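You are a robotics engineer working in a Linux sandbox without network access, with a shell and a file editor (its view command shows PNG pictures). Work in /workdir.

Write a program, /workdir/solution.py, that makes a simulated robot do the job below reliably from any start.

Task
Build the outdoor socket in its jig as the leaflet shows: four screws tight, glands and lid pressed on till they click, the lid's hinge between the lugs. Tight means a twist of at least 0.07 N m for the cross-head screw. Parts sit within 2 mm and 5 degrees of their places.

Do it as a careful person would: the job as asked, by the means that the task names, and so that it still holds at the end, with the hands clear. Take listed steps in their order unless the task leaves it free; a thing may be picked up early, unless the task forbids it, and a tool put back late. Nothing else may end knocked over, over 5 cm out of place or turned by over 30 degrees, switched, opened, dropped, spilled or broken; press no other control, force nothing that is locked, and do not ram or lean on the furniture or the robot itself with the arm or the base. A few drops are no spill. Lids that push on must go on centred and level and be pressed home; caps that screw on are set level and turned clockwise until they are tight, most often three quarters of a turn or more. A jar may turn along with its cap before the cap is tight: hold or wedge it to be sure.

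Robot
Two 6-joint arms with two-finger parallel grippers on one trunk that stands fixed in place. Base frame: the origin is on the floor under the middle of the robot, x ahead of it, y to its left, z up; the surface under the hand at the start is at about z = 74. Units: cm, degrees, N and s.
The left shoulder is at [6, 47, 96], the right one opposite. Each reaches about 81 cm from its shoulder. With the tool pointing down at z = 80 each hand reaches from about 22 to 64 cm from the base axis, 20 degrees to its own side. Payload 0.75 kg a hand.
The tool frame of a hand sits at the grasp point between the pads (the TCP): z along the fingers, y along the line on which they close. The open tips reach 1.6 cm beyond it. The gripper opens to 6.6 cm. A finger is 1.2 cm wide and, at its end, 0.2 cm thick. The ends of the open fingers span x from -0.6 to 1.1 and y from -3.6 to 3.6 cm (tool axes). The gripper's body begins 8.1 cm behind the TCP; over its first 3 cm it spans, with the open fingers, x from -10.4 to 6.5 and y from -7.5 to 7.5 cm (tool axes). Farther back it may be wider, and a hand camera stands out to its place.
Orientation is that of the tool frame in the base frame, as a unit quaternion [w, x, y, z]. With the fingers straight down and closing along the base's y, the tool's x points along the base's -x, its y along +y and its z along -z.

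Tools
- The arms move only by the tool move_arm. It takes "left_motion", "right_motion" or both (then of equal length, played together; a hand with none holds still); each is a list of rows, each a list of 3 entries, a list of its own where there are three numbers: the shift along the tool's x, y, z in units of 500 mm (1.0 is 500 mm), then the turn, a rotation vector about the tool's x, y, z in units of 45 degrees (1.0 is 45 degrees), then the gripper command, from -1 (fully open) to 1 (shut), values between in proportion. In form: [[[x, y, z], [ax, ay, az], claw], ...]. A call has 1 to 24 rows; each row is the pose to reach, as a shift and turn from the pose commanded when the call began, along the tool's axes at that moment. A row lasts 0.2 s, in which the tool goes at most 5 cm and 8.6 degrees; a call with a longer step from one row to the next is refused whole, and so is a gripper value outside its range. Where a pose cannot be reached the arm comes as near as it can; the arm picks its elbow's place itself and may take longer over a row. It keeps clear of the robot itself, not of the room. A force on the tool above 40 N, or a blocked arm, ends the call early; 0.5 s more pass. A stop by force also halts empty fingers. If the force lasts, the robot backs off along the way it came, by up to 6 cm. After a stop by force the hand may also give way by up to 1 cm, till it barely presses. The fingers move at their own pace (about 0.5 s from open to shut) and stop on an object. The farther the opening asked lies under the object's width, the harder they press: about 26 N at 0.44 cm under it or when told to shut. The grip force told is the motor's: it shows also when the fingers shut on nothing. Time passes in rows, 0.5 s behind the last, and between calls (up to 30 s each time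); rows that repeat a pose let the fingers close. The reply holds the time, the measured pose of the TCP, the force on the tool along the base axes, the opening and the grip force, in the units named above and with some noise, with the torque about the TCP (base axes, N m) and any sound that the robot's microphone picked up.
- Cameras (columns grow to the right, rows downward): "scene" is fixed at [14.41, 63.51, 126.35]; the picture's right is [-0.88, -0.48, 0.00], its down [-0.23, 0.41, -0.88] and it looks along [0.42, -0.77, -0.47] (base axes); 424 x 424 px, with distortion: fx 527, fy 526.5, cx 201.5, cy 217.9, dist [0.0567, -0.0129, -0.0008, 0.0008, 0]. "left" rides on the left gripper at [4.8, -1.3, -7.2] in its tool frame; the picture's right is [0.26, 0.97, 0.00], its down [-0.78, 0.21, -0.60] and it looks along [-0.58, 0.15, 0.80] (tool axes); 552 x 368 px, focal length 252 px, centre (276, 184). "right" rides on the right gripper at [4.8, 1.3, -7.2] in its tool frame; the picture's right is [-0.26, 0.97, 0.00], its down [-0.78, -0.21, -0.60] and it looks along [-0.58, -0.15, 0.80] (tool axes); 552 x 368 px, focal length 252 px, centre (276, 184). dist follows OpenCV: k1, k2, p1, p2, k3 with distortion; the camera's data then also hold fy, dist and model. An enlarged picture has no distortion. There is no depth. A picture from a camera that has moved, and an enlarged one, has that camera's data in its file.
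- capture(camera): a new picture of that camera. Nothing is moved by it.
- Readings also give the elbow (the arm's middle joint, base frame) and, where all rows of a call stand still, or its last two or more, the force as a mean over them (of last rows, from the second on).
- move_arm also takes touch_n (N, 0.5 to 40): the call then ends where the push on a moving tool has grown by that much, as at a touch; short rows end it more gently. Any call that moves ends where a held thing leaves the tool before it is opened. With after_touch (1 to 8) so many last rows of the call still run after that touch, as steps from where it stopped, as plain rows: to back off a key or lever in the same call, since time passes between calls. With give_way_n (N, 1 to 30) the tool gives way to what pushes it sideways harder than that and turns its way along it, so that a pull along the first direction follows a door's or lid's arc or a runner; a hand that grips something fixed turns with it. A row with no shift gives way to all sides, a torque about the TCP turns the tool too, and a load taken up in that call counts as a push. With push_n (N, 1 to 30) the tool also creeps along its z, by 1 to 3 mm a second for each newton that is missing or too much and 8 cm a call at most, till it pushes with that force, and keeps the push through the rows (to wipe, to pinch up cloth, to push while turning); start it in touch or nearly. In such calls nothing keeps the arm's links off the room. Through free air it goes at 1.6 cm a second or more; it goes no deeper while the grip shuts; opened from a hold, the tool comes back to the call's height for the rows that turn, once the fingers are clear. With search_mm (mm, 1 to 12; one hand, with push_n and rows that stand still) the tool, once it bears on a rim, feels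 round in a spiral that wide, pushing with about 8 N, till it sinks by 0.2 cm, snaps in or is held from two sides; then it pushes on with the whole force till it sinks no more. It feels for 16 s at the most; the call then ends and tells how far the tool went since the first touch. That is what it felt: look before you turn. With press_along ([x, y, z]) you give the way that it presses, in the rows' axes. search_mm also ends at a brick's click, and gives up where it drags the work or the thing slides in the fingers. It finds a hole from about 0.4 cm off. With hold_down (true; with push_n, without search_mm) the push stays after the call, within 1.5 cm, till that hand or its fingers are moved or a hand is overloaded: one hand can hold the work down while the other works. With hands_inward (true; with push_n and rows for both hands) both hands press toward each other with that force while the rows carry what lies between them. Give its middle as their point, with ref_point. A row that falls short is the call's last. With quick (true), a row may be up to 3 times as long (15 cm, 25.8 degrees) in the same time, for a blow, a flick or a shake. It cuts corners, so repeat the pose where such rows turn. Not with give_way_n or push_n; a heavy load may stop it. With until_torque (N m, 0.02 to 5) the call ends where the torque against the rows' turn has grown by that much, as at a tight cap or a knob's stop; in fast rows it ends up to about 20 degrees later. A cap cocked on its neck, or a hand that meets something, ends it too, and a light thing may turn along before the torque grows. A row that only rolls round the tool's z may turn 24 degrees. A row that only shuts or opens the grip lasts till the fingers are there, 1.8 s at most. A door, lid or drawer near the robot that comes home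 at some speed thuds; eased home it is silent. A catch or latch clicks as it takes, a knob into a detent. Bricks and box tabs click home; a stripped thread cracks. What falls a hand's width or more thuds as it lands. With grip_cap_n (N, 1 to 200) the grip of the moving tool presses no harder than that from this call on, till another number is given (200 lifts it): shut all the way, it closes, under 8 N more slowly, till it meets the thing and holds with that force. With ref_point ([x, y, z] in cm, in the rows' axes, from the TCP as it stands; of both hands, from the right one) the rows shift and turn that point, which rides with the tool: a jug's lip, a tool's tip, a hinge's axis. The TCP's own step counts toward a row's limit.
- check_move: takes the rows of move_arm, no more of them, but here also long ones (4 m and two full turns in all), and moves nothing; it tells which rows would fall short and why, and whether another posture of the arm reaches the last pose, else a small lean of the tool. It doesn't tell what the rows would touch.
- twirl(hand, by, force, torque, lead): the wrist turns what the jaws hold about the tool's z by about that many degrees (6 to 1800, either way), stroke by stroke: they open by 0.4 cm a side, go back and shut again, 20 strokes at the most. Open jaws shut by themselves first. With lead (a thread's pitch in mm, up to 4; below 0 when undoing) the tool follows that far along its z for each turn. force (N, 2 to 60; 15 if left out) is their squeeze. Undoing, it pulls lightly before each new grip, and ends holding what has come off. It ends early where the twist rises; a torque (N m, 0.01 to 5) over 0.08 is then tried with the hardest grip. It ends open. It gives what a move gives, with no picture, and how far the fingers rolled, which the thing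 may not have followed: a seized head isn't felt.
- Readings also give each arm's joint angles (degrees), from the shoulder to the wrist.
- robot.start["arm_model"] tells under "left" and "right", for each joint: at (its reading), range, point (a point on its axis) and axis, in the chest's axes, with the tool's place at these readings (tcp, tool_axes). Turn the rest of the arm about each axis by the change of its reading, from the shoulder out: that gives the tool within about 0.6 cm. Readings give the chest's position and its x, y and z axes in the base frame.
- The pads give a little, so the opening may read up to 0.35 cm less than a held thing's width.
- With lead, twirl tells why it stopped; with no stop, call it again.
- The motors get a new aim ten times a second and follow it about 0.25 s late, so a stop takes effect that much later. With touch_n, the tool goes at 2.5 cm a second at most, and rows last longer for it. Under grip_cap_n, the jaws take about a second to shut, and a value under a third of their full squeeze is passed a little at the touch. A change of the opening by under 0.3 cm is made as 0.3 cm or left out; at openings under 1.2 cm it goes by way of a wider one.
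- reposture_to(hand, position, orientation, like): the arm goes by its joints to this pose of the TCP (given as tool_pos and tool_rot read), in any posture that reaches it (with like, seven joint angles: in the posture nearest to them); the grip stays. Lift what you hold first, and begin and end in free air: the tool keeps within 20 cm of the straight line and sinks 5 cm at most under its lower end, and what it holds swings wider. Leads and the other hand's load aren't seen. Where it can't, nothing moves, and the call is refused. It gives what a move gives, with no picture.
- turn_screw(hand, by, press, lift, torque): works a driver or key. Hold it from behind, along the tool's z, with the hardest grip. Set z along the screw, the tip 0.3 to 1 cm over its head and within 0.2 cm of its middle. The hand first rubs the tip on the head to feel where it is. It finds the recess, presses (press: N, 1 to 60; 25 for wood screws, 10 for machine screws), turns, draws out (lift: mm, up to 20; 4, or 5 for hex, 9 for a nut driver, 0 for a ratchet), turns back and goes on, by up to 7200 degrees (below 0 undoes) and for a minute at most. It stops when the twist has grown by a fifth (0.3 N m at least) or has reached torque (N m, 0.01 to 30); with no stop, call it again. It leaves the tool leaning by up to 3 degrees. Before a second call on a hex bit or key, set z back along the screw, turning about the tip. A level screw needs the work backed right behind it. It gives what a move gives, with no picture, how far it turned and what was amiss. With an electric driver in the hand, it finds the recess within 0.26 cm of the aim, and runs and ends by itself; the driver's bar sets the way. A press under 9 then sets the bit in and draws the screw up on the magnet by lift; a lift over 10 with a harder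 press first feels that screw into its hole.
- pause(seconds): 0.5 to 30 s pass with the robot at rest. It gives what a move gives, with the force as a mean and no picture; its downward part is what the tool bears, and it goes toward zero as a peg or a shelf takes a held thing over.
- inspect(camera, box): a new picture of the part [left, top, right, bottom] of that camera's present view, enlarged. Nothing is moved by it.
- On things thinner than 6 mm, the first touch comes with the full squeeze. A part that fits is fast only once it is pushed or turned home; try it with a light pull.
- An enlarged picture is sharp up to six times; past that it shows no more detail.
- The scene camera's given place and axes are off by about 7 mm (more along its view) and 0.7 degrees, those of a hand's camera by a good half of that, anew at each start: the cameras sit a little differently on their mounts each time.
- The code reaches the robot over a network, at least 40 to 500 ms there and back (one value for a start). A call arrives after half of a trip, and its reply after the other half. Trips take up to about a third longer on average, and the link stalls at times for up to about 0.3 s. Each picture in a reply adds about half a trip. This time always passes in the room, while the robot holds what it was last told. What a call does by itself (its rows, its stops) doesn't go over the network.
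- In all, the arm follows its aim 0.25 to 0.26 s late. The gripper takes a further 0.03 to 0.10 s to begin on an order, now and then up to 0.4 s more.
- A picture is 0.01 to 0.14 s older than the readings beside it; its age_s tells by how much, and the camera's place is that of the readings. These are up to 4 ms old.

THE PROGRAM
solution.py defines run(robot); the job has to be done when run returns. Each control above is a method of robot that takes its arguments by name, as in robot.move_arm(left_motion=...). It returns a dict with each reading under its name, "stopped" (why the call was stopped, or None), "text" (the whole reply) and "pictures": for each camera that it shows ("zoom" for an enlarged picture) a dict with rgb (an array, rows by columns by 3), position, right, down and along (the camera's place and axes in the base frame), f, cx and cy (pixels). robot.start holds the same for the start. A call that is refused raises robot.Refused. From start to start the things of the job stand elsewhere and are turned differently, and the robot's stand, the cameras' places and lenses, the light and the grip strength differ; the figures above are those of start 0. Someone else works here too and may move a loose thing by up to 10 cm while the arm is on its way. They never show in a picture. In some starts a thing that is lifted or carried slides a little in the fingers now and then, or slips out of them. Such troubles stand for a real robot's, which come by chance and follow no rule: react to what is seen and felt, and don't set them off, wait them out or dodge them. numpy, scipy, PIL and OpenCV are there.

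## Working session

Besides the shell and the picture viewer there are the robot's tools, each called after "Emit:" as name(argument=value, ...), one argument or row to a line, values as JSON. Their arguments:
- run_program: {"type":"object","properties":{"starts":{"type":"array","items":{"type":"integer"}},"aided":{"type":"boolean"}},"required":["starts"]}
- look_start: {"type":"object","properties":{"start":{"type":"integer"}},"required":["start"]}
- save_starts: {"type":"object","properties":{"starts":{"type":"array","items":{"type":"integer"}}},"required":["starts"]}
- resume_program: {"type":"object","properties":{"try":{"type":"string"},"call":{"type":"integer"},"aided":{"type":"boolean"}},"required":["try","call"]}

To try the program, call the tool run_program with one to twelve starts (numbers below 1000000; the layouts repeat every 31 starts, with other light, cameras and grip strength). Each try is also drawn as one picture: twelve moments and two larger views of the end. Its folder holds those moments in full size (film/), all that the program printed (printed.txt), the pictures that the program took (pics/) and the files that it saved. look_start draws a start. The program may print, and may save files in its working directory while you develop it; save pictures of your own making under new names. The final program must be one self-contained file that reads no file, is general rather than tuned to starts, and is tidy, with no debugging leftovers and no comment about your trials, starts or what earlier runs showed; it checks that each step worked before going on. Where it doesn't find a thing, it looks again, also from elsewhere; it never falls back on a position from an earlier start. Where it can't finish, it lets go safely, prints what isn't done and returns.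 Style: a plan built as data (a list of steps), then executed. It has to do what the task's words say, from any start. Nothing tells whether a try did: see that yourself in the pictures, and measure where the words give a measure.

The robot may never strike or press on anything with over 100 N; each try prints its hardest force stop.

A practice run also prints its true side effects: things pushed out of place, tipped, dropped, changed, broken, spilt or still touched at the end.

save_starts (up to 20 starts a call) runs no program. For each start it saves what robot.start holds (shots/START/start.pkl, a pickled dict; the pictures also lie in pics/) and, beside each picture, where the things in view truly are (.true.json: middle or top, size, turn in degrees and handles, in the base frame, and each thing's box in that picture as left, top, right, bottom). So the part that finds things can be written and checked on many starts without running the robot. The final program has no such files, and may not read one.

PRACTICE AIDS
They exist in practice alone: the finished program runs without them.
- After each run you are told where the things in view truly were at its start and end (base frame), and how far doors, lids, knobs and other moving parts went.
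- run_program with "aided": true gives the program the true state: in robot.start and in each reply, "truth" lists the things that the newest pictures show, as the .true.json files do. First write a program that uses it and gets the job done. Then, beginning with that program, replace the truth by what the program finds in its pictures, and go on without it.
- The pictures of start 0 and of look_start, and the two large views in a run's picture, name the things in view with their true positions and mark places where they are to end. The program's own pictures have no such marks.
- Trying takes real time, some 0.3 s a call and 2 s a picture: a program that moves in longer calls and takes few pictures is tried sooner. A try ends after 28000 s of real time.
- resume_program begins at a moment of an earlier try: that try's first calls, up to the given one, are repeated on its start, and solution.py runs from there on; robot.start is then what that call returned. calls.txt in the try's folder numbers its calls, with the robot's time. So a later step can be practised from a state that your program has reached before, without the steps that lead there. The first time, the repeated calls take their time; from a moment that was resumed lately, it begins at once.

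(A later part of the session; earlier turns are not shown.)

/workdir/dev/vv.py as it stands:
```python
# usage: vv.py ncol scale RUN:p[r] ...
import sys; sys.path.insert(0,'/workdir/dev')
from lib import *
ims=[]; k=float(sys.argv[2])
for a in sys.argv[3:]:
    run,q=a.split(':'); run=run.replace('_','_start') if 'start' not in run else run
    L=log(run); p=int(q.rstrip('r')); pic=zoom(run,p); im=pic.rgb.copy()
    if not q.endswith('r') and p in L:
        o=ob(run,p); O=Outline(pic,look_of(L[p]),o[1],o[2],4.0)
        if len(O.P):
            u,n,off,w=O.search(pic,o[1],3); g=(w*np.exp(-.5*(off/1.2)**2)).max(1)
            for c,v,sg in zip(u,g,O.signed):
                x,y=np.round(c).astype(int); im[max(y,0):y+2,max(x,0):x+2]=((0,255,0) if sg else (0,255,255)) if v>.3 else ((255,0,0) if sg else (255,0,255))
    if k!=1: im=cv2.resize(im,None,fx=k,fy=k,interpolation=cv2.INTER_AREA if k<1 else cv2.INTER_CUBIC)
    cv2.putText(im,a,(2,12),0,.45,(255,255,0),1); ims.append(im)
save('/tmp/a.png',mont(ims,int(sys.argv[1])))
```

Emit:
run_program(
  starts=[179,180,181,183,185,186,187,188,189,190,191,192],
  aided=true,
)

```text
start 179: the program ran to its end; ended at 2429 s after 1234 calls; force stops 0; side effects: none; picture: runs/070_start179/film.png
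truly, at the start (base frame, cm): large socket box middle [46.6, 11.9, 76.5], turned -10.0 degrees; terminal strip middle [35.6, 23.0, 74.7], turned 101.0 degrees; large gasket middle [50.1, 31.1, 75.4], turned -114.0 degrees; large socket insert middle [39.1, 1.5, 76.2], turned -15.0 degrees; large cable gland middle [46.9, -26.5, 75.5], turned 66.0 degrees; large cable gland middle [44.0, -33.1, 75.5], turned 66.0 degrees; cross-head screw middle [43.8, -23.1, 75.2], turned 66.0 degrees; cross-head screw middle [42.4, -26.4, 75.2], turned 66.0 degrees; cross-head screw middle [40.9, -29.7, 75.2], turned 66.0 degrees; cross-head screw middle [39.4, -33.0, 75.2], turned 66.0 degrees; large socket lid middle [56.2, 14.8, 74.6], turned -116.0 degrees; electric cross screwdriver middle [58.3, -21.3, 89.9], turned -91.0 degrees; way bar (green end pushed in: it drives in; red: o middle [57.8, -21.3, 84.8], slid to 0.5 (shut -0.5, open 0.5); cross screwdriver middle [58.2, -29.7, 84.1], turned -91.0 degrees; screw stand middle [43.6, -29.0, 74.6], turned -114.0 degrees; electric cross screwdriver shaft middle [58.3, -21.3, 79.5], turned to -0.0 degrees (shut 0.0, open 360.0)
truly, at the end (base frame, cm): large socket box middle [50.4, -5.1, 77.9], turned -90.0 degrees; terminal strip middle [50.4, -5.0, 76.4], turned 1.0 degrees; large gasket middle [50.4, -5.0, 80.5], turned 180.0 degrees; large socket insert middle [50.6, -5.0, 79.9], turned -90.0 degrees; large cable gland middle [50.4, -1.8, 77.3], turned 180.0 degrees; large cable gland middle [50.4, -8.3, 77.3], turned 0.0 degrees; cross-head screw middle [52.7, -2.8, 80.4], turned -69.0 degrees; cross-head screw middle [52.7, -7.3, 80.4], turned -153.0 degrees; cross-head screw middle [48.2, -2.8, 80.4], turned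 -19.0 degrees; cross-head screw middle [48.2, -7.3, 80.4], turned 9.0 degrees; large socket lid middle [50.4, -5.0, 81.6], turned -90.0 degrees; screw stand middle [43.5, -29.3, 74.6], turned -115.0 degrees; electric cross screwdriver middle [58.4, -21.0, 89.9], turned -91.0 degrees; spring clip middle [45.4, 43.4, 77.7], turned -90.0 degrees; cross screwdriver middle [58.2, -29.7, 84.1], turned -91.0 degrees; spring clip middle [45.4, 47.8, 77.7], turned -90.0 degrees
truly, parts that move: way bar (green end pushed in: it drives in; red: o slides from -5 (shut) to 5 (open) mm: 5 at the start, 5 to 5 on the way, 5 at the end; electric cross screwdriver shaft turns from 0 (shut) to 360 (open) degrees: -0 at the start, -21715.9 to -0 on the way, -21713 at the end
TROUBLE in 6 press in the left gland : the left gland slipped out of the fingers
TROUBLE in 6 press in the left gland : could not get hold of the left gland
TROUBLE in 16 drive screw 3 tight : screw 3 did not run in tight
ALL DONE

start 180: the program ran to its end; ended at 1753 s after 1092 calls; force stops 0; side effects: none; picture: runs/070_start180/film.png
truly, at the start (base frame, cm): large socket box middle [51.8, 9.0, 76.5], turned -174.0 degrees; terminal strip middle [60.3, 31.5, 74.7], turned 93.0 degrees; large gasket middle [44.5, 21.1, 75.4], turned -106.0 degrees; large socket insert middle [41.5, -3.8, 76.2], turned -93.0 degrees; large cable gland middle [49.1, -19.0, 75.5], turned 74.0 degrees; large cable gland middle [47.0, -25.9, 75.5], turned 74.0 degrees; cross-head screw middle [45.5, -16.1, 75.2], turned 74.0 degrees; large socket lid middle [63.4, 8.3, 74.6], turned 158.0 degrees; gasket rest middle [44.5, 21.1, 74.6], turned -106.0 degrees; screw stand middle [46.1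, -22.0, 74.6], turned -106.0 degrees; electric cross screwdriver middle [62.5, -26.0, 89.9], turned -91.0 degrees; way bar (green end pushed in: it drives in; red: o middle [62.0, -25.9, 84.8], slid to 0.5 (shut -0.5, open 0.5); spring clip middle [50.4, 43.4, 77.7], turned -90.0 degrees; cross screwdriver middle [62.5, -34.3, 84.1], turned -91.0 degrees; electric cross screwdriver shaft middle [62.6, -25.9, 79.5], turned to -0.0 degrees (shut 0.0, open 360.0)
truly, at the end (base frame, cm): large socket box middle [55.4, -5.0, 77.9], turned -91.0 degrees; terminal strip middle [55.4, -5.0, 76.4], turned 179.0 degrees; large gasket middle [55.4, -5.0, 80.5], turned 90.0 degrees; large socket insert middle [55.5, -5.0, 79.9], turned -90.0 degrees; large cable gland middle [55.4, -1.7, 77.3], turned -1.0 degrees; cross-head screw middle [57.7, -2.7, 80.4], turned -68.0 degrees; large socket lid middle [63.4, 8.3, 74.6], turned 158.0 degrees; gasket rest middle [44.4, 21.0, 74.6], turned -106.0 degrees; screw stand middle [46.0, -21.9, 74.6], turned -106.0 degrees; electric cross screwdriver middle [62.3, -25.8, 89.9], turned -78.0 degrees; spring clip middle [50.4, 43.4, 77.7], turned -90.0 degrees; cross screwdriver middle [62.2, -34.2, 84.1], turned -89.0 degrees; way bar (green end pushed in: it drives in; red: o middle [61.8, -25.9, 84.9], slid to 0.5 (shut -0.5, open 0.5); spring clip middle [50.4, 47.8, 77.7], turned -90.0 degrees; electric cross screwdriver shaft middle [62.2, -25.8, 79.5], turned to -10366.3 degrees (shut 0.0, open 360.0); peg strip middle [50.4, 50.0, 75.1], turned -90.0 degrees
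truly, parts that move: way bar (green end pushed in: it drives in; red: o slides from -5 (shut) to 5 (open) mm: 5 at the start, 5 to 5 on the way, 5 at the end; electric cross screwdriver shaft turns from 0 (shut) to 360 (open) degrees: -0 at the start, -10366.3 to 0.9 on the way, -10366.3 at the end
TROUBLE in 18 press the lid on : there is no room to move the lid to
TROUBLE in 18 press the lid on : there is no room to move the lid to
TROUBLE in 18 press the lid on : there is no room to move the lid to
TROUBLE in 18 press the lid on : there is no room to move the lid to
TROUBLE in 18 press the lid on : there is no room to move the lid to
TROUBLE in 18 press the lid on : the driver is not where it was
TROUBLE in 18 press the lid on : the right arm does not reach where it should

start 181: the program ran to its end; ended at 1459 s after 903 calls; force stops 0; side effects: none; picture: runs/070_start181/film.png
truly, at the start (base frame, cm): large socket box middle [38.6, 6.7, 76.5], turned -140.0 degrees; terminal strip middle [49.4, 5.5, 74.7], turned 113.0 degrees; large gasket middle [37.8, 28.8, 75.4], turned -76.0 degrees; large socket insert middle [41.8, -9.6, 76.2], turned 94.0 degrees; large cable gland middle [40.0, -22.8, 75.5], turned 121.0 degrees; large cable gland middle [43.8, -28.9, 75.5], turned 121.0 degrees; cross-head screw middle [35.5, -23.4, 75.2], turned 121.0 degrees; cross-head screw middle [37.4, -26.5, 75.2], turned 121.0 degrees; cross-head screw middle [39.2, -29.6, 75.2], turned 121.0 degrees; cross-head screw middle [41.1, -32.7, 75.2], turned 121.0 degrees; large socket lid middle [54.7, 20.7, 74.6], turned -95.0 degrees; electric cross screwdriver middle [59.9, -24.1, 89.9], turned -84.0 degrees; way bar (green end pushed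 in: it drives in; red: o middle [59.4, -24.1, 84.8], slid to 0.5 (shut -0.5, open 0.5); screw stand middle [40.2, -27.0, 74.6], turned -59.0 degrees; cross screwdriver middle [60.9, -32.4, 84.1], turned -84.0 degrees; gasket rest middle [37.8, 28.8, 74.6], turned -76.0 degrees
truly, at the end (base frame, cm): large socket box middle [50.4, -5.0, 77.9], turned -90.0 degrees; terminal strip middle [50.3, -5.0, 76.4], turned 0.0 degrees; large gasket middle [50.4, -5.0, 80.5], turned 180.0 degrees; large socket insert middle [50.5, -5.0, 79.9], turned -90.0 degrees; large cable gland middle [50.4, -1.8, 77.3], turned 0.0 degrees; large cable gland middle [50.4, -8.3, 77.3], turned 0.0 degrees; cross-head screw middle [52.7, -2.8, 80.4], turned 171.0 degrees; cross-head screw middle [52.6, -7.3, 80.4], turned -130.0 degrees; cross-head screw middle [48.1, -2.8, 80.4], turned 73.0 degrees; cross-head screw middle [48.1, -7.3, 80.4], turned 108.0 degrees; large socket lid middle [50.4, -5.0, 81.6], turned -89.0 degrees; gasket rest middle [37.8, 28.8, 74.6], turned -76.0 degrees; screw stand middle [40.2, -26.9, 74.6], turned -59.0 degrees; spring clip middle [45.4, 43.4, 77.7], turned -90.0 degrees; electric cross screwdriver middle [59.9, -23.8, 89.9], turned -87.0 degrees; spring clip middle [45.4, 47.8, 77.7], turned -90.0 degrees
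truly, parts that move: way bar (green end pushed in: it drives in; red: o slides from -5 (shut) to 5 (open) mm: 5 at the start, 5 to 5 on the way, 5 at the end; electric cross screwdriver shaft turns from 0 (shut) to 360 (open) degrees: -0 at the start, -9563.4 to -0 on the way, -9562.8 at the end
ALL DONE

start 183: the program ran to its end; ended at 1477 s after 933 calls; force stops 0; side effects: none; picture: runs/070_start183/film.png
truly, at the start (base frame, cm): large socket box middle [37.1, 14.8, 76.5], turned 170.0 degrees; terminal strip middle [49.7, 19.9, 74.7], turned -126.0 degrees; large gasket middle [51.5, 31.0, 75.4], turned -114.0 degrees; large socket insert middle [62.2, 7.6, 76.2], turned 164.0 degrees; large cable gland middle [54.9, -20.3, 75.5], turned 93.0 degrees; large cable gland middle [55.3, -27.5, 75.5], turned 93.0 degrees; large socket lid middle [66.5, 21.1, 74.6], turned -119.0 degrees; electric cross screwdriver middle [65.9, -22.8, 89.9], turned -93.0 degrees; screw stand middle [53.1, -24.1, 74.6], turned -87.0 degrees; way bar (green end pushed in: it drives in; red: o middle [65.5, -22.8, 84.8], slid to 0.5 (shut -0.5, open 0.5); cross screwdriver middle [65.6, -31.1, 84.1], turned -93.0 degrees; electric cross screwdriver shaft middle [66.0, -22.8, 79.5], turned to -0.0 degrees (shut 0.0, open 360.0); tool block middle [65.8, -27.0, 77.5], turned -93.0 degrees; gasket rest middle [51.5, 31.0, 74.6], turned -114.0 degrees
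truly, at the end (base frame, cm): large socket box middle [55.4, -5.0, 77.9], turned 90.0 degrees; terminal strip middle [55.3, -5.0, 76.4], turned -179.0 degrees; large gasket middle [55.4, -5.0, 80.5], turned 90.0 degrees; large socket insert middle [55.5, -5.0, 79.9], turned -90.0 degrees; large cable gland middle [55.4, -1.8, 77.3], turned 0.0 degrees; large cable gland middle [55.4, -8.3, 77.3], turned 0.0 degrees; cross-head screw middle [57.7, -2.8, 80.4], turned -71.0 degrees; cross-head screw middle [57.7, -7.3, 80.4], turned -48.0 degrees; cross-head screw middle [53.1, -2.8, 80.4], turned -135.0 degrees; cross-head screw middle [53.1, -7.3, 80.4], turned -44.0 degrees; large socket lid middle [55.4, -5.0, 81.6], turned -91.0 degrees; spring clip middle [50.4, 43.4, 77.7], turned -90.0 degrees; gasket rest middle [51.5, 30.9, 74.6], turned -114.0 degrees; spring clip middle [50.4, 47.8, 77.7], turned -90.0 degrees; screw stand middle [53.3, -24.2, 74.6], turned -87.0 degrees; electric cross screwdriver middle [66.2, -22.8, 89.9], turned -92.0 degrees
truly, parts that move: way bar (green end pushed in: it drives in; red: o slides from -5 (shut) to 5 (open) mm: 5 at the start, 5 to 5 on the way, 5 at the end; electric cross screwdriver shaft turns from 0 (shut) to 360 (open) degrees: -0 at the start, -9437.7 to 0.5 on the way, -9436.3 at the end
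ALL DONE

start 185: the program ran to its end; ended at 1752 s after 950 calls; force stops 0; side effects: none; picture: runs/070_start185/film.png
truly, at the start (base frame, cm): large socket box middle [30.3, -2.8, 76.5], turned -103.0 degrees; terminal strip middle [61.5, 0.8, 74.7], turned 167.0 degrees; large gasket middle [41.3, 5.2, 75.4], turned -93.0 degrees; large socket insert middle [36.4, -12.7, 76.2], turned -8.0 degrees; large cable gland middle [42.4, -28.9, 75.5], turned 58.0 degrees; large cable gland middle [38.5, -35.0, 75.5], turned 58.0 degrees; cross-head screw middle [39.8, -25.2, 75.2], turned 58.0 degrees; large socket lid middle [54.4, 10.0, 74.6], turned -97.0 degrees; electric cross screwdriver middle [60.6, -30.7, 89.9], turned -88.0 degrees; way bar (green end pushed in: it drives in; red: o middle [60.1, -30.7, 84.8], slid to 0.5 (shut -0.5, open 0.5); cross screwdriver middle [61.0, -39.1, 84.1], turned -88.0 degrees; screw stand middle [38.7, -31.0, 74.6], turned -122.0 degrees; tool block middle [60.8, -34.9, 77.5], turned -88.0 degrees; gasket rest middle [41.3, 5.2, 74.6], turned -93.0 degrees; spring clip middle [45.4, 33.4, 77.7], turned -90.0 degrees; spring clip middle [45.4, 37.8, 77.7], turned -90.0 degrees
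truly, at the end (base frame, cm): large socket box middle [50.4, -15.0, 77.9], turned -90.0 degrees; terminal strip middle [50.5, -15.0, 76.4], turned 180.0 degrees; large gasket middle [50.4, -15.0, 80.5], turned -91.0 degrees; large socket insert middle [50.5, -15.0, 79.9], turned -90.0 degrees; large cable gland middle [50.5, -11.7, 77.3], turned 180.0 degrees; large cable gland middle [50.4, -18.3, 77.3], turned 180.0 degrees; cross-head screw middle [52.7, -12.7, 80.4], turned 126.0 degrees; cross-head screw middle [52.7, -17.3, 80.4], turned 148.0 degrees; cross-head screw middle [48.2, -12.7, 80.4], turned 33.0 degrees; cross-head screw middle [48.1, -17.3, 80.4], turned 107.0 degrees; large socket lid middle [50.4, -15.0, 81.6], turned -90.0 degrees; screw stand middle [38.6, -30.8, 74.6], turned -124.0 degrees; spring clip middle [45.4, 33.4, 77.7], turned -90.0 degrees; spring clip middle [45.4, 37.8, 77.7], turned -90.0 degrees; pillar thumb nut middle [45.4, 42.2, 76.7], turned 90.0 degrees; electric cross screwdriver middle [60.8, -30.4, 89.9], turned -95.0 degrees
truly, parts that move: way bar (green end pushed in: it drives in; red: o slides from -5 (shut) to 5 (open) mm: 5 at the start, 5 to 5 on the way, 5 at the end; electric cross screwdriver shaft turns from 0 (shut) to 360 (open) degrees: -0 at the start, -9693.1 to -0 on the way, -9690.6 at the end
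ALL DONE

start 186: the program ran to its end; ended at 1351 s after 820 calls; force stops 0; side effects: none; picture: runs/070_start186/film.png
truly, at the start (base frame, cm): large socket box middle [32.4, -10.4, 76.5], turned 174.0 degrees; terminal strip middle [47.1, 7.4, 74.7], turned 89.0 degrees; large gasket middle [38.7, 15.2, 75.4], turned -66.0 degrees; large socket insert middle [61.3, -7.2, 76.2], turned -1.0 degrees; large cable gland middle [45.4, -25.1, 75.5], turned 66.0 degrees; large cable gland middle [42.5, -31.7, 75.5], turned 66.0 degrees; cross-head screw middle [42.2, -21.8, 75.2], turned 66.0 degrees; cross-head screw middle [40.8, -25.1, 75.2], turned 66.0 degrees; cross-head screw middle [39.4, -28.4, 75.2], turned 66.0 degrees; cross-head screw middle [37.9, -31.7, 75.2], turned 66.0 degrees; large socket lid middle [54.3, 13.6, 74.6], turned -57.0 degrees; electric cross screwdriver middle [60.5, -20.0, 89.9], turned -97.0 degrees; cross screwdriver middle [59.6, -28.3, 84.1], turned -97.0 degrees; screw stand middle [42.1, -27.7, 74.6], turned -114.0 degrees; way bar (green end pushed in: it drives in; red: o middle [60.0, -19.9, 84.8], slid to 0.5 (shut -0.5, open 0.5); gasket rest middle [38.7, 15.2, 74.6], turned -66.0 degrees
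truly, at the end (base frame, cm): large socket box middle [50.4, -5.0, 77.9], turned -90.0 degrees; terminal strip middle [50.4, -5.0, 76.4], turned -180.0 degrees; large gasket middle [50.5, -5.0, 80.5], turned 90.0 degrees; large socket insert middle [50.6, -5.1, 79.9], turned -90.0 degrees; large cable gland middle [50.5, -1.7, 77.3], turned 180.0 degrees; large cable gland middle [50.4, -8.3, 77.3], turned 180.0 degrees; cross-head screw middle [52.7, -2.7, 80.4], turned 176.0 degrees; cross-head screw middle [52.7, -7.3, 80.4], turned -154.0 degrees; cross-head screw middle [48.2, -2.7, 80.4], turned 119.0 degrees; cross-head screw middle [48.2, -7.3, 80.4], turned 57.0 degrees; large socket lid middle [50.4, -5.1, 81.6], turned -90.0 degrees; screw stand middle [41.8, -27.7, 74.6], turned -114.0 degrees; gasket rest middle [38.7, 15.2, 74.6], turned -66.0 degrees; cross screwdriver middle [59.6, -28.3, 84.1], turned -97.0 degrees; electric cross screwdriver middle [60.4, -20.1, 89.9], turned -97.0 degrees; way bar (green end pushed in: it drives in; red: o middle [60.0, -20.0, 84.8], slid to 0.5 (shut -0.5, open 0.5)
truly, parts that move: way bar (green end pushed in: it drives in; red: o slides from -5 (shut) to 5 (open) mm: 5 at the start, 5 to 5 on the way, 5 at the end; electric cross screwdriver shaft turns from 0 (shut) to 360 (open) degrees: -0 at the start, -9427.8 to -0 on the way, -9424.3 at the end
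ALL DONE

start 187: the program ran to its end; ended at 1603 s after 999 calls; force stops 0; side effects: none; picture: runs/070_start187/film.png
truly, at the start (base frame, cm): large socket box middle [36.8, 33.6, 76.5], turned 61.0 degrees; terminal strip middle [36.1, 18.6, 74.7], turned -125.0 degrees; large gasket middle [44.0, 22.9, 75.4], turned -123.0 degrees; large socket insert middle [40.9, 9.6, 76.2], turned 102.0 degrees; large cable gland middle [43.3, -19.4, 75.5], turned 63.0 degrees; large cable gland middle [40.0, -25.7, 75.5], turned 63.0 degrees; cross-head screw middle [40.4, -15.8, 75.2], turned 63.0 degrees; cross-head screw middle [38.7, -19.0, 75.2], turned 63.0 degrees; cross-head screw middle [37.1, -22.2, 75.2], turned 63.0 degrees; cross-head screw middle [35.4, -25.4, 75.2], turned 63.0 degrees; large socket lid middle [57.5, 22.8, 74.6], turned 52.0 degrees; screw stand middle [39.8, -21.7, 74.6], turned -117.0 degrees; electric cross screwdriver middle [60.3, -21.0, 89.9], turned -93.0 degrees; gasket rest middle [44.0, 22.9, 74.6], turned -123.0 degrees; way bar (green end pushed in: it drives in; red: o middle [59.9, -21.0, 84.8], slid to 0.5 (shut -0.5, open 0.5); cross screwdriver middle [60.0, -29.3, 84.1], turned -93.0 degrees
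truly, at the end (base frame, cm): large socket box middle [50.5, -5.0, 77.9], turned -90.0 degrees; terminal strip middle [50.4, -5.0, 76.4], turned 180.0 degrees; large gasket middle [50.4, -5.0, 80.5], turned 90.0 degrees; large socket insert middle [50.5, -5.0, 79.9], turned -90.0 degrees; large cable gland middle [50.5, -1.8, 77.3], turned 180.0 degrees; large cable gland middle [50.5, -8.3, 77.3], turned 180.0 degrees; cross-head screw middle [52.7, -2.7, 80.4], turned -75.0 degrees; cross-head screw middle [52.7, -7.3, 80.4], turned -137.0 degrees; cross-head screw middle [48.2, -2.7, 80.4], turned 114.0 degrees; cross-head screw middle [48.2, -7.3, 80.4], turned 33.0 degrees; large socket lid middle [50.4, -5.0, 81.6], turned -90.0 degrees; screw stand middle [39.8, -21.5, 74.6], turned -118.0 degrees; spring clip middle [45.4, 43.4, 77.7], turned -90.0 degrees; gasket rest middle [44.0, 22.9, 74.6], turned -124.0 degrees; electric cross screwdriver middle [60.2, -20.8, 89.9], turned -93.0 degrees; spring clip middle [45.4, 47.8, 77.7], turned -90.0 degrees
truly, parts that move: way bar (green end pushed in: it drives in; red: o slides from -5 (shut) to 5 (open) mm: 5 at the start, 5 to 5 on the way, 5 at the end; electric cross screwdriver shaft turns from 0 (shut) to 360 (open) degrees: -0 at the start, -9522.9 to 2.7 on the way, -9521.3 at the end
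ALL DONE

start 188: the program ran to its end; ended at 1658 s after 900 calls; force stops 0; side effects: none; picture: runs/070_start188/film.png
truly, at the start (base frame, cm): large socket box middle [43.6, 9.9, 76.5], turned -98.0 degrees; terminal strip middle [39.0, -14.9, 74.7], turned -84.0 degrees; large gasket middle [42.9, 24.9, 75.4], turned -68.0 degrees; large socket insert middle [62.4, 6.9, 76.2], turned -36.0 degrees; large cable gland middle [47.9, -25.3, 75.5], turned 94.0 degrees; large cable gland middle [48.4, -32.5, 75.5], turned 94.0 degrees; cross-head screw middle [43.6, -23.8, 75.2], turned 94.0 degrees; cross-head screw middle [43.9, -27.4, 75.2], turned 94.0 degrees; cross-head screw middle [44.1, -31.0, 75.2], turned 94.0 degrees; cross-head screw middle [44.4, -34.6, 75.2], turned 94.0 degrees; large socket lid middle [61.5, 18.2, 74.6], turned -36.0 degrees; electric cross screwdriver middle [61.3, -18.0, 89.9], turned -104.0 degrees; cross screwdriver middle [59.5, -26.2, 84.1], turned -104.0 degrees; gasket rest middle [42.9, 24.9, 74.6], turned -68.0 degrees; way bar (green end pushed in: it drives in; red: o middle [60.9, -17.9, 84.8], slid to 0.5 (shut -0.5, open 0.5); screw stand middle [46.2, -29.2, 74.6], turned -86.0 degrees
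truly, at the end (base frame, cm): large socket box middle [50.5, -4.9, 77.9], turned -90.0 degrees; terminal strip middle [50.4, -4.9, 76.4], turned -179.0 degrees; large gasket middle [50.4, -5.0, 80.5], turned -90.0 degrees; large socket insert middle [50.6, -5.0, 79.9], turned -90.0 degrees; large cable gland middle [50.5, -1.7, 77.3], turned -180.0 degrees; large cable gland middle [50.5, -8.2, 77.3], turned 0.0 degrees; cross-head screw middle [52.7, -2.7, 80.4], turned -179.0 degrees; cross-head screw middle [52.7, -7.2, 80.4], turned -178.0 degrees; cross-head screw middle [48.2, -2.7, 80.4], turned 161.0 degrees; cross-head screw middle [48.2, -7.2, 80.4], turned -164.0 degrees; large socket lid middle [50.4, -5.0, 81.6], turned -90.0 degrees; gasket rest middle [42.8, 24.9, 74.6], turned -68.0 degrees; spring clip middle [45.4, 43.4, 77.7], turned -90.0 degrees; screw stand middle [46.0, -29.1, 74.6], turned -86.0 degrees; spring clip middle [45.4, 47.8, 77.7], turned -90.0 degrees; cross screwdriver middle [59.5, -26.2, 84.1], turned -104.0 degrees
truly, parts that move: way bar (green end pushed in: it drives in; red: o slides from -5 (shut) to 5 (open) mm: 5 at the start, 5 to 5 on the way, 5 at the end; electric cross screwdriver shaft turns from 0 (shut) to 360 (open) degrees: -0 at the start, -9475.6 to 0.7 on the way, -9475.6 at the end
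ALL DONE

start 189: the program ran to its end; ended at 891 s after 484 calls; force stops 0; side effects: none; picture: runs/070_start189/film.png
truly, at the start (base frame, cm): large socket box middle [38.3, -6.9, 76.5], turned -104.0 degrees; terminal strip middle [46.3, -16.4, 74.7], turned -82.0 degrees; large gasket middle [64.3, 26.6, 75.4], turned -127.0 degrees; large socket insert middle [65.0, -4.6, 76.2], turned -102.0 degrees; large cable gland middle [52.0, -28.1, 75.5], turned 84.0 degrees; large cable gland middle [51.2, -35.2, 75.5], turned 84.0 degrees; cross-head screw middle [48.1, -25.8, 75.2], turned 84.0 degrees; cross-head screw middle [47.7, -29.4, 75.2], turned 84.0 degrees; cross-head screw middle [47.3, -33.0, 75.2], turned 84.0 degrees; cross-head screw middle [46.9, -36.5, 75.2], turned 84.0 degrees; large socket lid middle [57.6, 12.9, 74.6], turned 42.0 degrees; electric cross screwdriver middle [64.8, -31.2, 89.9], turned -93.0 degrees; screw stand middle [49.6, -31.5, 74.6], turned -96.0 degrees; way bar (green end pushed in: it drives in; red: o middle [64.4, -31.2, 84.8], slid to 0.5 (shut -0.5, open 0.5); cross screwdriver middle [64.6, -39.6, 84.1], turned -93.0 degrees; electric cross screwdriver shaft middle [64.9, -31.2, 79.5], turned to -0.0 degrees (shut 0.0, open 360.0)
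truly, at the end (base frame, cm): large socket box middle [55.4, -10.0, 77.9], turned -90.0 degrees; large gasket middle [55.4, -10.0, 80.5], turned 90.0 degrees; large socket insert middle [65.0, -4.6, 76.2], turned -102.0 degrees; large cable gland middle [55.4, -6.8, 77.3], turned 0.0 degrees; large cable gland middle [55.4, -13.3, 77.3], turned 3.0 degrees; cross-head screw middle [47.1, -33.0, 75.2], turned 85.0 degrees; large socket lid middle [57.6, 12.9, 74.6], turned 42.0 degrees; spring clip middle [50.4, 38.4, 77.7], turned -90.0 degrees; screw stand middle [49.4, -31.5, 74.6], turned -95.0 degrees; electric cross screwdriver middle [64.8, -31.1, 89.9], turned -81.0 degrees; peg strip middle [50.4, 45.0, 75.1], turned -90.0 degrees; way bar (green end pushed in: it drives in; red: o middle [64.3, -31.2, 84.9], slid to 0.5 (shut -0.5, open 0.5); cross screwdriver middle [64.4, -39.6, 84.1], turned -92.0 degrees
truly, parts that move: way bar (green end pushed in: it drives in; red: o slides from -5 (shut) to 5 (open) mm: 5 at the start, 5 to 5 on the way, 5 at the end; electric cross screwdriver shaft turns from 0 (shut) to 360 (open) degrees: -0 at the start, -181.1 to -0 on the way, -181.1 at the end
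TROUBLE in 7 lay the gasket on the box : the gasket slipped out of the fingers
TROUBLE in 8 set the insert on the gasket : the driver is not where it was
TROUBLE in 8 set the insert on the gasket : the right arm does not reach where it should
TROUBLE in 8 set the insert on the gasket : the right arm does not reach where it should
TROUBLE in 8 set the insert on the gasket : the right arm does not reach where it should
TROUBLE in 8 set the insert on the gasket : the right arm does not reach where it should
TROUBLE in 8 set the insert on the gasket : the right arm does not reach where it should
TROUBLE in 8 set the insert on the gasket : the right arm does not reach where it should

start 190: the program ran to its end; ended at 2276 s after 1444 calls; force stops 2, the hardest at 42 N; side effects: os screw2 is still touched; picture: runs/070_start190/film.png
truly, at the start (base frame, cm): large socket box middle [52.3, 10.6, 76.5], turned -4.0 degrees; terminal strip middle [60.8, 14.6, 74.7], turned 46.0 degrees; large gasket middle [44.7, 27.9, 75.4], turned -123.0 degrees; large socket insert middle [27.0, 1.4, 76.2], turned -141.0 degrees; large cable gland middle [50.1, -25.2, 75.5], turned 99.0 degrees; large cable gland middle [51.3, -32.3, 75.5], turned 99.0 degrees; cross-head screw middle [45.7, -24.1, 75.2], turned 99.0 degrees; cross-head screw middle [46.3, -27.7, 75.2], turned 99.0 degrees; cross-head screw middle [46.9, -31.2, 75.2], turned 99.0 degrees; cross-head screw middle [47.5, -34.8, 75.2], turned 99.0 degrees; large socket lid middle [56.2, 23.9, 74.6], turned -90.0 degrees; electric cross screwdriver middle [59.7, -19.4, 89.9], turned -88.0 degrees; way bar (green end pushed in: it drives in; red: o middle [59.3, -19.4, 84.8], slid to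 0.5 (shut -0.5, open 0.5); cross screwdriver middle [60.1, -27.8, 84.1], turned -88.0 degrees; screw stand middle [48.8, -29.2, 74.6], turned -81.0 degrees; electric cross screwdriver shaft middle [59.8, -19.4, 79.5], turned to -0.0 degrees (shut 0.0, open 360.0)
truly, at the end (base frame, cm): large socket box middle [50.3, -4.9, 77.9], turned -90.0 degrees; terminal strip middle [50.3, -5.0, 76.4], turned 0.0 degrees; large gasket middle [50.4, -5.0, 80.5], turned 90.0 degrees; large socket insert middle [50.5, -5.0, 79.9], turned -52.0 degrees; large cable gland middle [50.3, -1.7, 77.3], turned -180.0 degrees; cross-head screw middle [25.0, -29.7, 103.2], turned 129.0 degrees; large socket lid middle [56.2, 23.9, 74.6], turned -90.0 degrees; spring clip middle [45.4, 43.4, 77.7], turned -90.0 degrees; gasket rest middle [44.6, 28.0, 74.6], turned -123.0 degrees; screw stand middle [48.8, -29.2, 74.6], turned -82.0 degrees; electric cross screwdriver middle [59.7, -19.4, 89.9], turned -88.0 degrees; spring clip middle [45.4, 47.8, 77.7], turned -90.0 degrees; cross screwdriver middle [60.1, -27.8, 84.1], turned -88.0 degrees; way bar (green end pushed in: it drives in; red: o middle [59.3, -19.4, 84.8], slid to 0.5 (shut -0.5, open 0.5); pillar thumb nut middle [45.4, 52.2, 76.7], turned 90.0 degrees; peg strip middle [45.4, 50.0, 75.1], turned -90.0 degrees
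truly, parts that move: way bar (green end pushed in: it drives in; red: o slides from -5 (shut) to 5 (open) mm: 5 at the start, 5 to 5 on the way, 5 at the end; electric cross screwdriver shaft turns from 0 (shut) to 360 (open) degrees: -0 at the start, -0 to -0 on the way, -0 at the end
TROUBLE in 8 set the insert on the gasket : the insert slipped out of the fingers
TROUBLE in 11 stand screw 3 in its hole : the screw 3 slipped out of the fingers
TROUBLE in 11 stand screw 3 in its hole : screw 3 does not go into its hole
TROUBLE in 11 stand screw 3 in its hole : the screw 3 cannot be lined up
TROUBLE in 11 stand screw 3 in its hole : screw 3 does not go into its hole
TROUBLE in 11 stand screw 3 in its hole : screw 3 does not go into its hole
TROUBLE in 11 stand screw 3 in its hole : the right arm was stopped on its way: stopped in row 9 (right hand): the force on the tool passed its limit at 41 N (the readings are from after the stop); the commanded pose is now the measured one
TROUBLE in 11 stand screw 3 in its hole : the right arm was stopped: stopped in row 6 (right hand): the force on the tool passed its limit at 42 N (the readings are from after the stop); the commanded pose is now the measured one

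start 191: the program ran to its end; ended at 1755 s after 1017 calls; force stops 0; side effects: none; picture: runs/070_start191/film.png
truly, at the start (base frame, cm): large socket box middle [51.6, 8.7, 76.5], turned -56.0 degrees; terminal strip middle [65.2, 6.3, 74.7], turned 146.0 degrees; large gasket middle [43.1, 23.2, 75.4], turned -85.0 degrees; large socket insert middle [49.7, 36.6, 76.2], turned -87.0 degrees; large cable gland middle [46.0, -24.7, 75.5], turned 92.0 degrees; large cable gland middle [46.2, -31.9, 75.5], turned 92.0 degrees; cross-head screw middle [41.7, -23.0, 75.2], turned 92.0 degrees; cross-head screw middle [41.8, -26.6, 75.2], turned 92.0 degrees; cross-head screw middle [41.9, -30.2, 75.2], turned 92.0 degrees; cross-head screw middle [42.0, -33.8, 75.2], turned 92.0 degrees; large socket lid middle [57.0, 23.2, 74.6], turned -174.0 degrees; electric cross screwdriver middle [59.8, -24.0, 89.9], turned -89.0 degrees; screw stand middle [44.1, -28.4, 74.6], turned -88.0 degrees; way bar (green end pushed in: it drives in; red: o middle [59.3, -24.0, 84.8], slid to 0.5 (shut -0.5, open 0.5); gasket rest middle [43.1, 23.2, 74.6], turned -85.0 degrees; cross screwdriver middle [60.0, -32.4, 84.1], turned -89.0 degrees
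truly, at the end (base frame, cm): large socket box middle [50.4, -5.0, 77.9], turned 90.0 degrees; terminal strip middle [50.5, -5.0, 76.4], turned 0.0 degrees; large gasket middle [50.4, -5.0, 80.5], turned -90.0 degrees; large socket insert middle [50.5, -5.0, 79.9], turned -90.0 degrees; large cable gland middle [50.4, -1.7, 77.3], turned 180.0 degrees; large cable gland middle [50.4, -8.2, 77.3], turned 0.0 degrees; cross-head screw middle [52.7, -2.7, 80.4], turned -156.0 degrees; cross-head screw middle [52.7, -7.2, 80.4], turned -123.0 degrees; cross-head screw middle [48.2, -2.7, 80.4], turned 153.0 degrees; cross-head screw middle [48.2, -7.2, 80.4], turned 155.0 degrees; large socket lid middle [50.4, -5.0, 81.6], turned -89.0 degrees; spring clip middle [45.0, 43.2, 77.7], turned -91.0 degrees; screw stand middle [44.1, -28.4, 74.6], turned -89.0 degrees; gasket rest middle [43.0, 23.2, 74.6], turned -85.0 degrees; electric cross screwdriver middle [59.4, -23.9, 89.9], turned -89.0 degrees; spring clip middle [45.1, 47.7, 77.7], turned -91.0 degrees
truly, parts that move: way bar (green end pushed in: it drives in; red: o slides from -5 (shut) to 5 (open) mm: 5 at the start, 5 to 5 on the way, 5 at the end; electric cross screwdriver shaft turns from 0 (shut) to 360 (open) degrees: -0 at the start, -9792.6 to -0 on the way, -9792.6 at the end
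ALL DONE

start 192: the program ran to its end; ended at 1689 s after 1040 calls; force stops 0; side effects: none; picture: runs/070_start192/film.png
truly, at the start (base frame, cm): large socket box middle [51.3, 11.2, 76.5], turned 176.0 degrees; terminal strip middle [39.4, 8.5, 74.7], turned -20.0 degrees; large gasket middle [35.1, 23.2, 75.4], turned -61.0 degrees; large socket insert middle [62.7, 8.1, 76.2], turned 77.0 degrees; large cable gland middle [40.0, -16.5, 75.5], turned 105.0 degrees; large cable gland middle [41.9, -23.4, 75.5], turned 105.0 degrees; cross-head screw middle [35.5, -15.8, 75.2], turned 105.0 degrees; cross-head screw middle [36.4, -19.3, 75.2], turned 105.0 degrees; cross-head screw middle [37.4, -22.8, 75.2], turned 105.0 degrees; cross-head screw middle [38.3, -26.2, 75.2], turned 105.0 degrees; large socket lid middle [61.5, 21.3, 74.6], turned 141.0 degrees; screw stand middle [39.1, -20.5, 74.6], turned -75.0 degrees; electric cross screwdriver middle [65.1, -25.2, 89.9], turned -120.0 degrees; cross screwdriver middle [61.0, -32.5, 84.1], turned -120.0 degrees; way bar (green end pushed in: it drives in; red: o middle [64.8, -25.0, 84.8], slid to 0.5 (shut -0.5, open 0.5); gasket rest middle [35.1, 23.2, 74.6], turned -61.0 degrees
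truly, at the end (base frame, cm): large socket box middle [50.4, -5.0, 77.9], turned -90.0 degrees; terminal strip middle [50.4, -5.0, 76.4], turned 179.0 degrees; large gasket middle [50.4, -5.0, 80.5], turned 90.0 degrees; large socket insert middle [50.5, -5.0, 79.9], turned -90.0 degrees; large cable gland middle [50.4, -1.8, 77.3], turned 180.0 degrees; large cable gland middle [50.4, -8.3, 77.3], turned 180.0 degrees; cross-head screw middle [52.7, -2.8, 80.4], turned -104.0 degrees; cross-head screw middle [52.7, -7.3, 80.4], turned -122.0 degrees; cross-head screw middle [48.1, -2.7, 80.4], turned 149.0 degrees; cross-head screw middle [48.1, -7.3, 80.4], turned 168.0 degrees; large socket lid middle [50.4, -5.0, 81.6], turned -91.0 degrees; gasket rest middle [35.0, 23.3, 74.6], turned -61.0 degrees; screw stand middle [39.1, -20.3, 74.6], turned -75.0 degrees; spring clip middle [45.4, 43.4, 77.7], turned -90.0 degrees; spring clip middle [45.4, 47.8, 77.7], turned -90.0 degrees; cross screwdriver middle [61.0, -32.4, 84.1], turned -120.0 degrees
truly, parts that move: way bar (green end pushed in: it drives in; red: o slides from -5 (shut) to 5 (open) mm: 5 at the start, 5 to 5 on the way, 5 at the end; electric cross screwdriver shaft turns from 0 (shut) to 360 (open) degrees: -0 at the start, -24461.7 to 0.6 on the way, -24459.9 at the end
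TROUBLE in 8 set the insert on the gasket : the insert slipped out of the fingers
TROUBLE in 8 set the insert on the gasket : the insert slipped out of the fingers
TROUBLE in 15 drive screw 2 tight : screw 2 did not run in tight
ALL DONE
```

```bash
cd /workdir; f() { awk "/^STEP $2 /,/^STEP $(($2+1)) /" runs/$1/dev.txt | grep -v "chi \|feel\|settle\|jaws\|line up\|MARK\|doubt\|wriggle" | cut -c1-190; }; f 070_start180 18 | head -24; echo; f 070_start189 8 | head -20; echo; grep -n "electric\|tool block" runs/070_start189/dev.txt | cut -c1-150 | head; echo; f 070_start190 11 | grep -v "reach 1.3 \|reach 0.[0-9] " | head -40
```

```text
STEP 18 press the lid on
[819] plan None
  [823 p222] r sees electric driver 0.92 n263 reach 1.4 d [ 0.03  0.15 -0.22] [ 0.3  0.  -0.9]
  [825 p223] r sees electric driver 0.96 n283 reach 0.6 d [-0.22 -0.15  0.02] [-0.5  0.9  0.1]
  [827 p224] r sees electric driver 0.95 n292 reach 0.6 d [-0.07 -0.02  0.  ] [-0.1  0.3  0.1]
  [832 p225] r sees electric driver 0.89 n442 reach 0.6 d [0.15 0.08 0.  ] [ 0.3 -0.4  0.3]
TROUBLE in 18 press the lid on : there is no room to move the lid to
  [835 p226] r sees electric driver 0.88 n445 reach 0.2 d [-0.02  0.01 -0.01] [0.  0.1 0. ]
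  [836 p227] r sees hole in the tool block 0.96 n76 reach 1.6 d [-0.17 -0.12 -0.08] [-0.  0.  0.]
  [837 p228] r sees electric driver 0.89 n444 reach 0.2 d [-0.01  0.    0.  ] [0. 0. 0.]
  [838 p229] r sees hole in the tool block 0.97 n76 reach 0.4 d [ 0.   -0.01 -0.04] [-0.1  0.2  0. ]
  [841 p230] r sees electric driver 0.85 n448 reach 0.2 d [0.01 0.   0.  ] [ 0. -0. -0.]
  [842 p231] r sees hole in the tool block 0.98 n62 reach 0.4 d [ 0.03  0.03 -0.03] [-0.   0.1  0. ]
  [870 p233] l sees lid 0.87 n329 reach 1.0 d [-0.02  0.02  0.02] [ 0.6  0.1 -0.4]
[870] plan None
  [874 p234] r sees electric driver 0.88 n303 reach 1.4 d [ 0.22  0.   -0.  ] [-1.1 -1.4 -1. ]
  [876 p235] r sees electric driver 0.96 n284 reach 0.6 d [-0.27 -0.07  0.01] [-0.3  1.3  0.5]
  [878 p236] r sees electric driver 0.96 n292 reach 0.6 d [-0.02 -0.02 -0.01] [-0.1  0.2  0.3]
  [884 p237] r sees electric driver 0.90 n444 reach 0.6 d [ 0.02  0.01 -0.04] [ 0.3 -0.1  0.2]
TROUBLE in 18 press the lid on : there is no room to move the lid to
  [887 p238] r sees electric driver 0.89 n443 reach 0.2 d [ 0.01  0.   -0.01] [ 0.  -0.1  0. ]
  [888 p239] r sees hole in the tool block 0.97 n77 reach 1.6 d [-0.06 -0.11 -0.11] [0.  0.2 0. ]
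  [889 p240] r sees electric driver 0.89 n443 reach 0.2 d [-0.01  0.    0.  ] [0. 0. 0.]
  [890 p241] r sees hole in the tool block 0.96 n76 reach 0.4 d [ 0.02  0.01 -0.08] [0.1 0.2 0. ]

STEP 8 set the insert on the gasket
[461] plan None
[461] plan None
  [467 p129] r sees electric driver 0.61 n297 reach 1.5 d [ 0.17 -0.25 -0.15] [-0.1 -0.7  1.6]
TROUBLE in 8 set the insert on the gasket : the driver is not where it was
[470] plan None
[470] plan None
  [474 p130] r sees jig 0.81 n1296 reach 0.6 d [-0.11  0.05  0.02] [0.2 0.1 0.1]
  [476 p132] r sees electric driver 0.66 n468 reach 1.0 d [ 1.84 -0.58 -0.11] [-2.9 -3.4  1.1]
TROUBLE in 8 set the insert on the gasket : the right arm does not reach where it should
[477] plan None
[477] plan None
TROUBLE in 8 set the insert on the gasket : the right arm does not reach where it should
[478] plan None
[478] plan None
TROUBLE in 8 set the insert on the gasket : the right arm does not reach where it should
[479] plan None
[479] plan None
TROUBLE in 8 set the insert on the gasket : the right arm does not reach where it should
[480] plan None

21:  [28 p10] r sees electric driver 0.83 n410 reach 1.0 d [-0.53  0.24  0.15] [0.4 0.7 1.1]
138:  [139 p47] r sees electric driver 0.89 n269 reach 2.0 d [ 0.14 -0.34 -0.27] [-0.5 -0.3  1.3]
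140:  [141 p48] r sees electric driver 0.91 n272 reach 0.7 d [0.14 0.02 0.  ] [ 0.1 -0.6 -0.3]
142:  [143 p49] r sees electric driver 0.94 n279 reach 0.7 d [ 0.05 -0.03 -0.02] [-0.  -0.1 -0.4]
146:  [150 p50] r sees electric driver 0.84 n501 reach 0.6 d [0.12 0.01 0.03] [-0.1 -0.4  0.3]
147:  [153 p51] r sees electric driver 0.84 n503 reach 0.2 d [ 0.    0.01 -0.  ] [ 0.  -0.   0.1]
156:  [166 p54] r sees electric driver 0.82 n501 reach 0.2 d [-0.07  0.01 -0.21] [0.  0.3 0.1]
164:  [173 p57] r sees electric driver 0.84 n496 reach 0.2 d [ 0.03 -0.   -0.02] [ 0.  -0.1 -0.1]
165:  [174 p58] r sees hole in the tool block 0.95 n84 reach 1.6 d [-0.01  0.13 -0.06] [-0.   0.1  0. ]
166:  [175 p59] r sees electric driver 0.86 n494 reach 0.2 d [ 0.01  0.   -0.  ] [ 0. -0.  0.]

STEP 11 stand screw 3 in its hole
[579] plan ('screw 3', (False,), 'right', 36, array([ 0. , -0. , -0.4]), 'n', array([48.19, -2.31]), 83, array([ 0.59,  0.  , -0.81]), True)
[592] pick (True, 0.81, array([-0.02,  0.01,  0.04, -0.33,  0.02, -0.27]))
  [594] STOPPED stopped in row 8 (right hand): the held thing left the tool; the commanded pose is now the measured one
TROUBLE in 11 stand screw 3 in its hole : the screw 3 slipped out of the fingers
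[605] plan ('screw 3', (False,), 'right', 22, array([ 0. ,  0. , -0.4]), 'n', array([48.19, -2.31]), 15, array([ 0.37,  0.05, -0.93]), True)
[620] pick (True, 0.55, array([-0.89, -0.06,  0.62,  8.33,  2.27,  0.58]))
TROUBLE in 11 stand screw 3 in its hole : screw 3 does not go into its hole
TROUBLE in 11 stand screw 3 in its hole : the screw 3 cannot be lined up
TROUBLE in 11 stand screw 3 in its hole : screw 3 does not go into its hole
TROUBLE in 11 stand screw 3 in its hole : screw 3 does not go into its hole
  [1414] STOPPED stopped in row 9 (right hand): the force on the tool passed its limit at 41 N (the readings are from after the stop); the commanded pose is now the measured one
TROUBLE in 11 stand screw 3 in its hole : the right arm was stopped on its way: stopped in row 9 (right hand): the force on the tool passed its limit at 41 N (the readings are from after the
  [1441] STOPPED stopped in row 6 (right hand): the force on the tool passed its limit at 42 N (the readings are from after the stop); the commanded pose is now the measured one
TROUBLE in 11 stand screw 3 in its hole : the right arm was stopped: stopped in row 6 (right hand): the force on the tool passed its limit at 42 N (the readings are from after the stop); the
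  [1443]  heard: thud
```

```bash
cd /workdir; export OMP_NUM_THREADS=1 OPENBLAS_NUM_THREADS=1; awk "/^STEP 11 /,0" runs/070_start190/dev.txt | grep -v "chi \|MARK\|doubt\|wriggle" | sed -n 12,60p | cut -c1-150; python3 dev/vv.py 4 0.6 070_189:129 070_189:132 070_189:47 070_180:233 070_190:168 070_190:170 070_190:171 070_190:172 070_190:173 070_190:174 070_190:176 070_190:178
```

```text
TROUBLE in 11 stand screw 3 in its hole : the screw 3 slipped out of the fingers
[595] jaws (6.6, 6.59)
  [599 p158] r sees jig 0.75 n1465 reach 0.5 d [0.14 0.12 0.11] [ 0.4 -0.3 -0.2]
  [601 p160] r sees screw 3 0.35 n91 reach 1.3 d [0.55 0.51 0.51] [0.6 0.2 4.7]
  [601 p160] r sees screw 3 0.29 n87 reach 1.3 d [0.54 0.72 0.75] [ 1.9 -0.5 -1.2]
  [601 p160] r sees screw 3 0.00 n0 reach 1.3 d [ 0.25  4.98 -3.34] [-0.4 -0.9 -3.6]
  [601 p160] r sees screw 3 0.37 n121 reach 1.3 d [ 0.79 -1.8   3.68] [-6.  11.6  1.4]
  [602 p161] r sees screw 3 0.38 n121 reach 1.3 d [ 0.36 -0.62  0.09] [ 0.5  0.3 -4. ]
  [602 p161] r sees screw 3 0.78 n93 reach 1.3 d [-0.17 -0.08  0.05] [-1.1 -0.5 -1.3]
  [603 p162] r sees screw 3 0.37 n81 reach 1.3 d [0.92 0.38 0.14] [-1.   0.   4.7]
  [603 p162] r sees screw 3 0.32 n73 reach 1.3 d [ 1.02 -0.37 -0.28] [ 1.7  0.  -2.3]
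  [603 p162] r sees screw 3 1.00 n29 reach 1.3 d [1.03 0.   0.14] [-5.6  1.4 -0.1]
  [603 p162] r sees screw 3 0.51 n113 reach 1.3 d [ 1.06 -2.05  3.62] [-11.   -0.9  -1.3]
  [604 p163] r sees screw 3 0.21 n86 reach 1.3 d [-0.37  1.12  0.56] [ 0.2 -0.  -1.9]
  [604 p163] r sees screw 3 0.08 n83 reach 1.3 d [-0.37 -0.96 -0.55] [0.  0.  0.7]
  [604 p163] r sees screw 3 0.40 n91 reach 1.3 d [ 0.58 -1.76  0.44] [-1.5 -7.4 -8.1]
  [604 p163] r sees screw 3 0.18 n123 reach 1.3 d [-0.1  -0.8   3.11] [-1.1  4.4 -2.1]
  [605 p164] r sees screw 3 0.00 n0 reach 1.3 d [-0.32 -0.69 -0.79] [-2.1  0.7  0.3]
  [605 p164] r sees screw 3 0.28 n23 reach 1.3 d [ 1.44 -0.77 -0.43] [ 0.1  0.2 -1. ]
  [605 p164] r sees screw 3 0.33 n122 reach 1.3 d [-1.36 -0.12  0.57] [ 5.5  2.6 -0.3]
  [605 p164] r sees screw 3 0.00 n0 reach 1.3 d [ 1.72  1.62 -3.14] [4.4 1.5 0.4]
[605] plan ('screw 3', (False,), 'right', 22, array([ 0. ,  0. , -0.4]), 'n', array([48.19, -2.31]), 15, array([ 0.37,  0.05, -0.93]), True)
[606] jaws (1.6, 1.59)
  [610 p165] r sees screw 3 0.71 n150 reach 1.3 d [0.08 0.05 1.01] [-0.3 -0.6 -0.1]
  [612 p166] r sees screw 3 0.62 n186 reach 0.4 d [-0.29  0.06  0.34] [-1.1  2.  -0. ]
  [614 p167] r sees screw 3 0.62 n192 reach 0.4 d [-0.4   0.16  0.42] [ 0.4  1.5 -0. ]
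[616] settle (array([ 0.03, -0.  ,  0.04]), array([ 0.06, -0.08, -0.15]))
[618] jaws (0, 0.55)
  [620 p168] r sees screw 3 0.77 n187 reach 0.3 d [-0.87 -0.06  0.65] [8.4 2.2 0.5]
[620] pick (True, 0.55, array([-0.89, -0.06,  0.62,  8.33,  2.27,  0.58]))
  [624 p169] r sees jig 0.63 n1084 reach 0.3 d [ 0.01 -0.06 -0.02] [ 0.  -0.7  0.1]
  [625 p170] r sees screw hole 0.64 n76 reach 0.3 d [-0.02 -0.04 -0.01] [-0. -0. -0.]
  [626 p171] r sees screw 3 0.82 n177 reach 0.2 d [-0.09  0.08  0.12] [-1.7  0.8  0.2]
  [627 p172] r sees screw hole 0.64 n75 reach 0.1 d [-0.01 -0.01 -0.01] [-0. -0. -0.]
  line up [-0.01 -0.09  0.89] [-2.6  1.1 -0.1]
[630] settle (array([-0.03,  0.01, -0.01]), array([ 0.15,  0.16, -0.01]))
  [631 p173] r sees screw 3 0.81 n173 reach 0.2 d [-0.01  0.01  0.02] [-0.2  0.4  0.1]
  [632 p174] r sees screw hole 0.00 n0 reach 0.2 d [ 0.05 -0.01 -0.05] [0. 0. 0.]
  line up [-0.07  0.    0.01] [-0.   0.5  0.1]
[633] settle (array([ 0.02, -0.04, -0.06]), array([-0.1 ,  0.17,  0.  ]))
  [634 p175] r sees screw 3 0.79 n174 reach 0.2 d [-0.02 -0.    0.01] [ 0.1 -0.3  0.1]
  [635 p176] r sees screw hole 0.00 n0 reach 0.2 d [ 0.02 -0.03 -0.06] [-0. -0. -0.]
  line up [ 0.01 -0.04 -0.05] [ 0.1 -0.1  0.1]
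   feel left 1.20 short 1.07 [-0.02 -0.14  1.07] [-1.3 -1.   0.8]
   feel left 0.95 short 1.02 [ 0.05 -0.09  1.02] [-0.3  0.6  0.8]
   feel left 0.70 short 0.97 [0.08 0.04 0.97] [-0.9  0.7  1.5]
   feel left 0.45 short 0.93 [0.12 0.07 0.93] [-2.4 -0.3  4.1]
  [646 p177] r sees screw 3 0.79 n174 reach 0.2 d [-0.02  0.02  0.01] [ 0.  -0.9  0.1]
  [647 p178] r sees screw hole 0.00 n0 reach 0.2 d [ 0.04 -0.04 -0.06] [ 0.  0. -0.]
```

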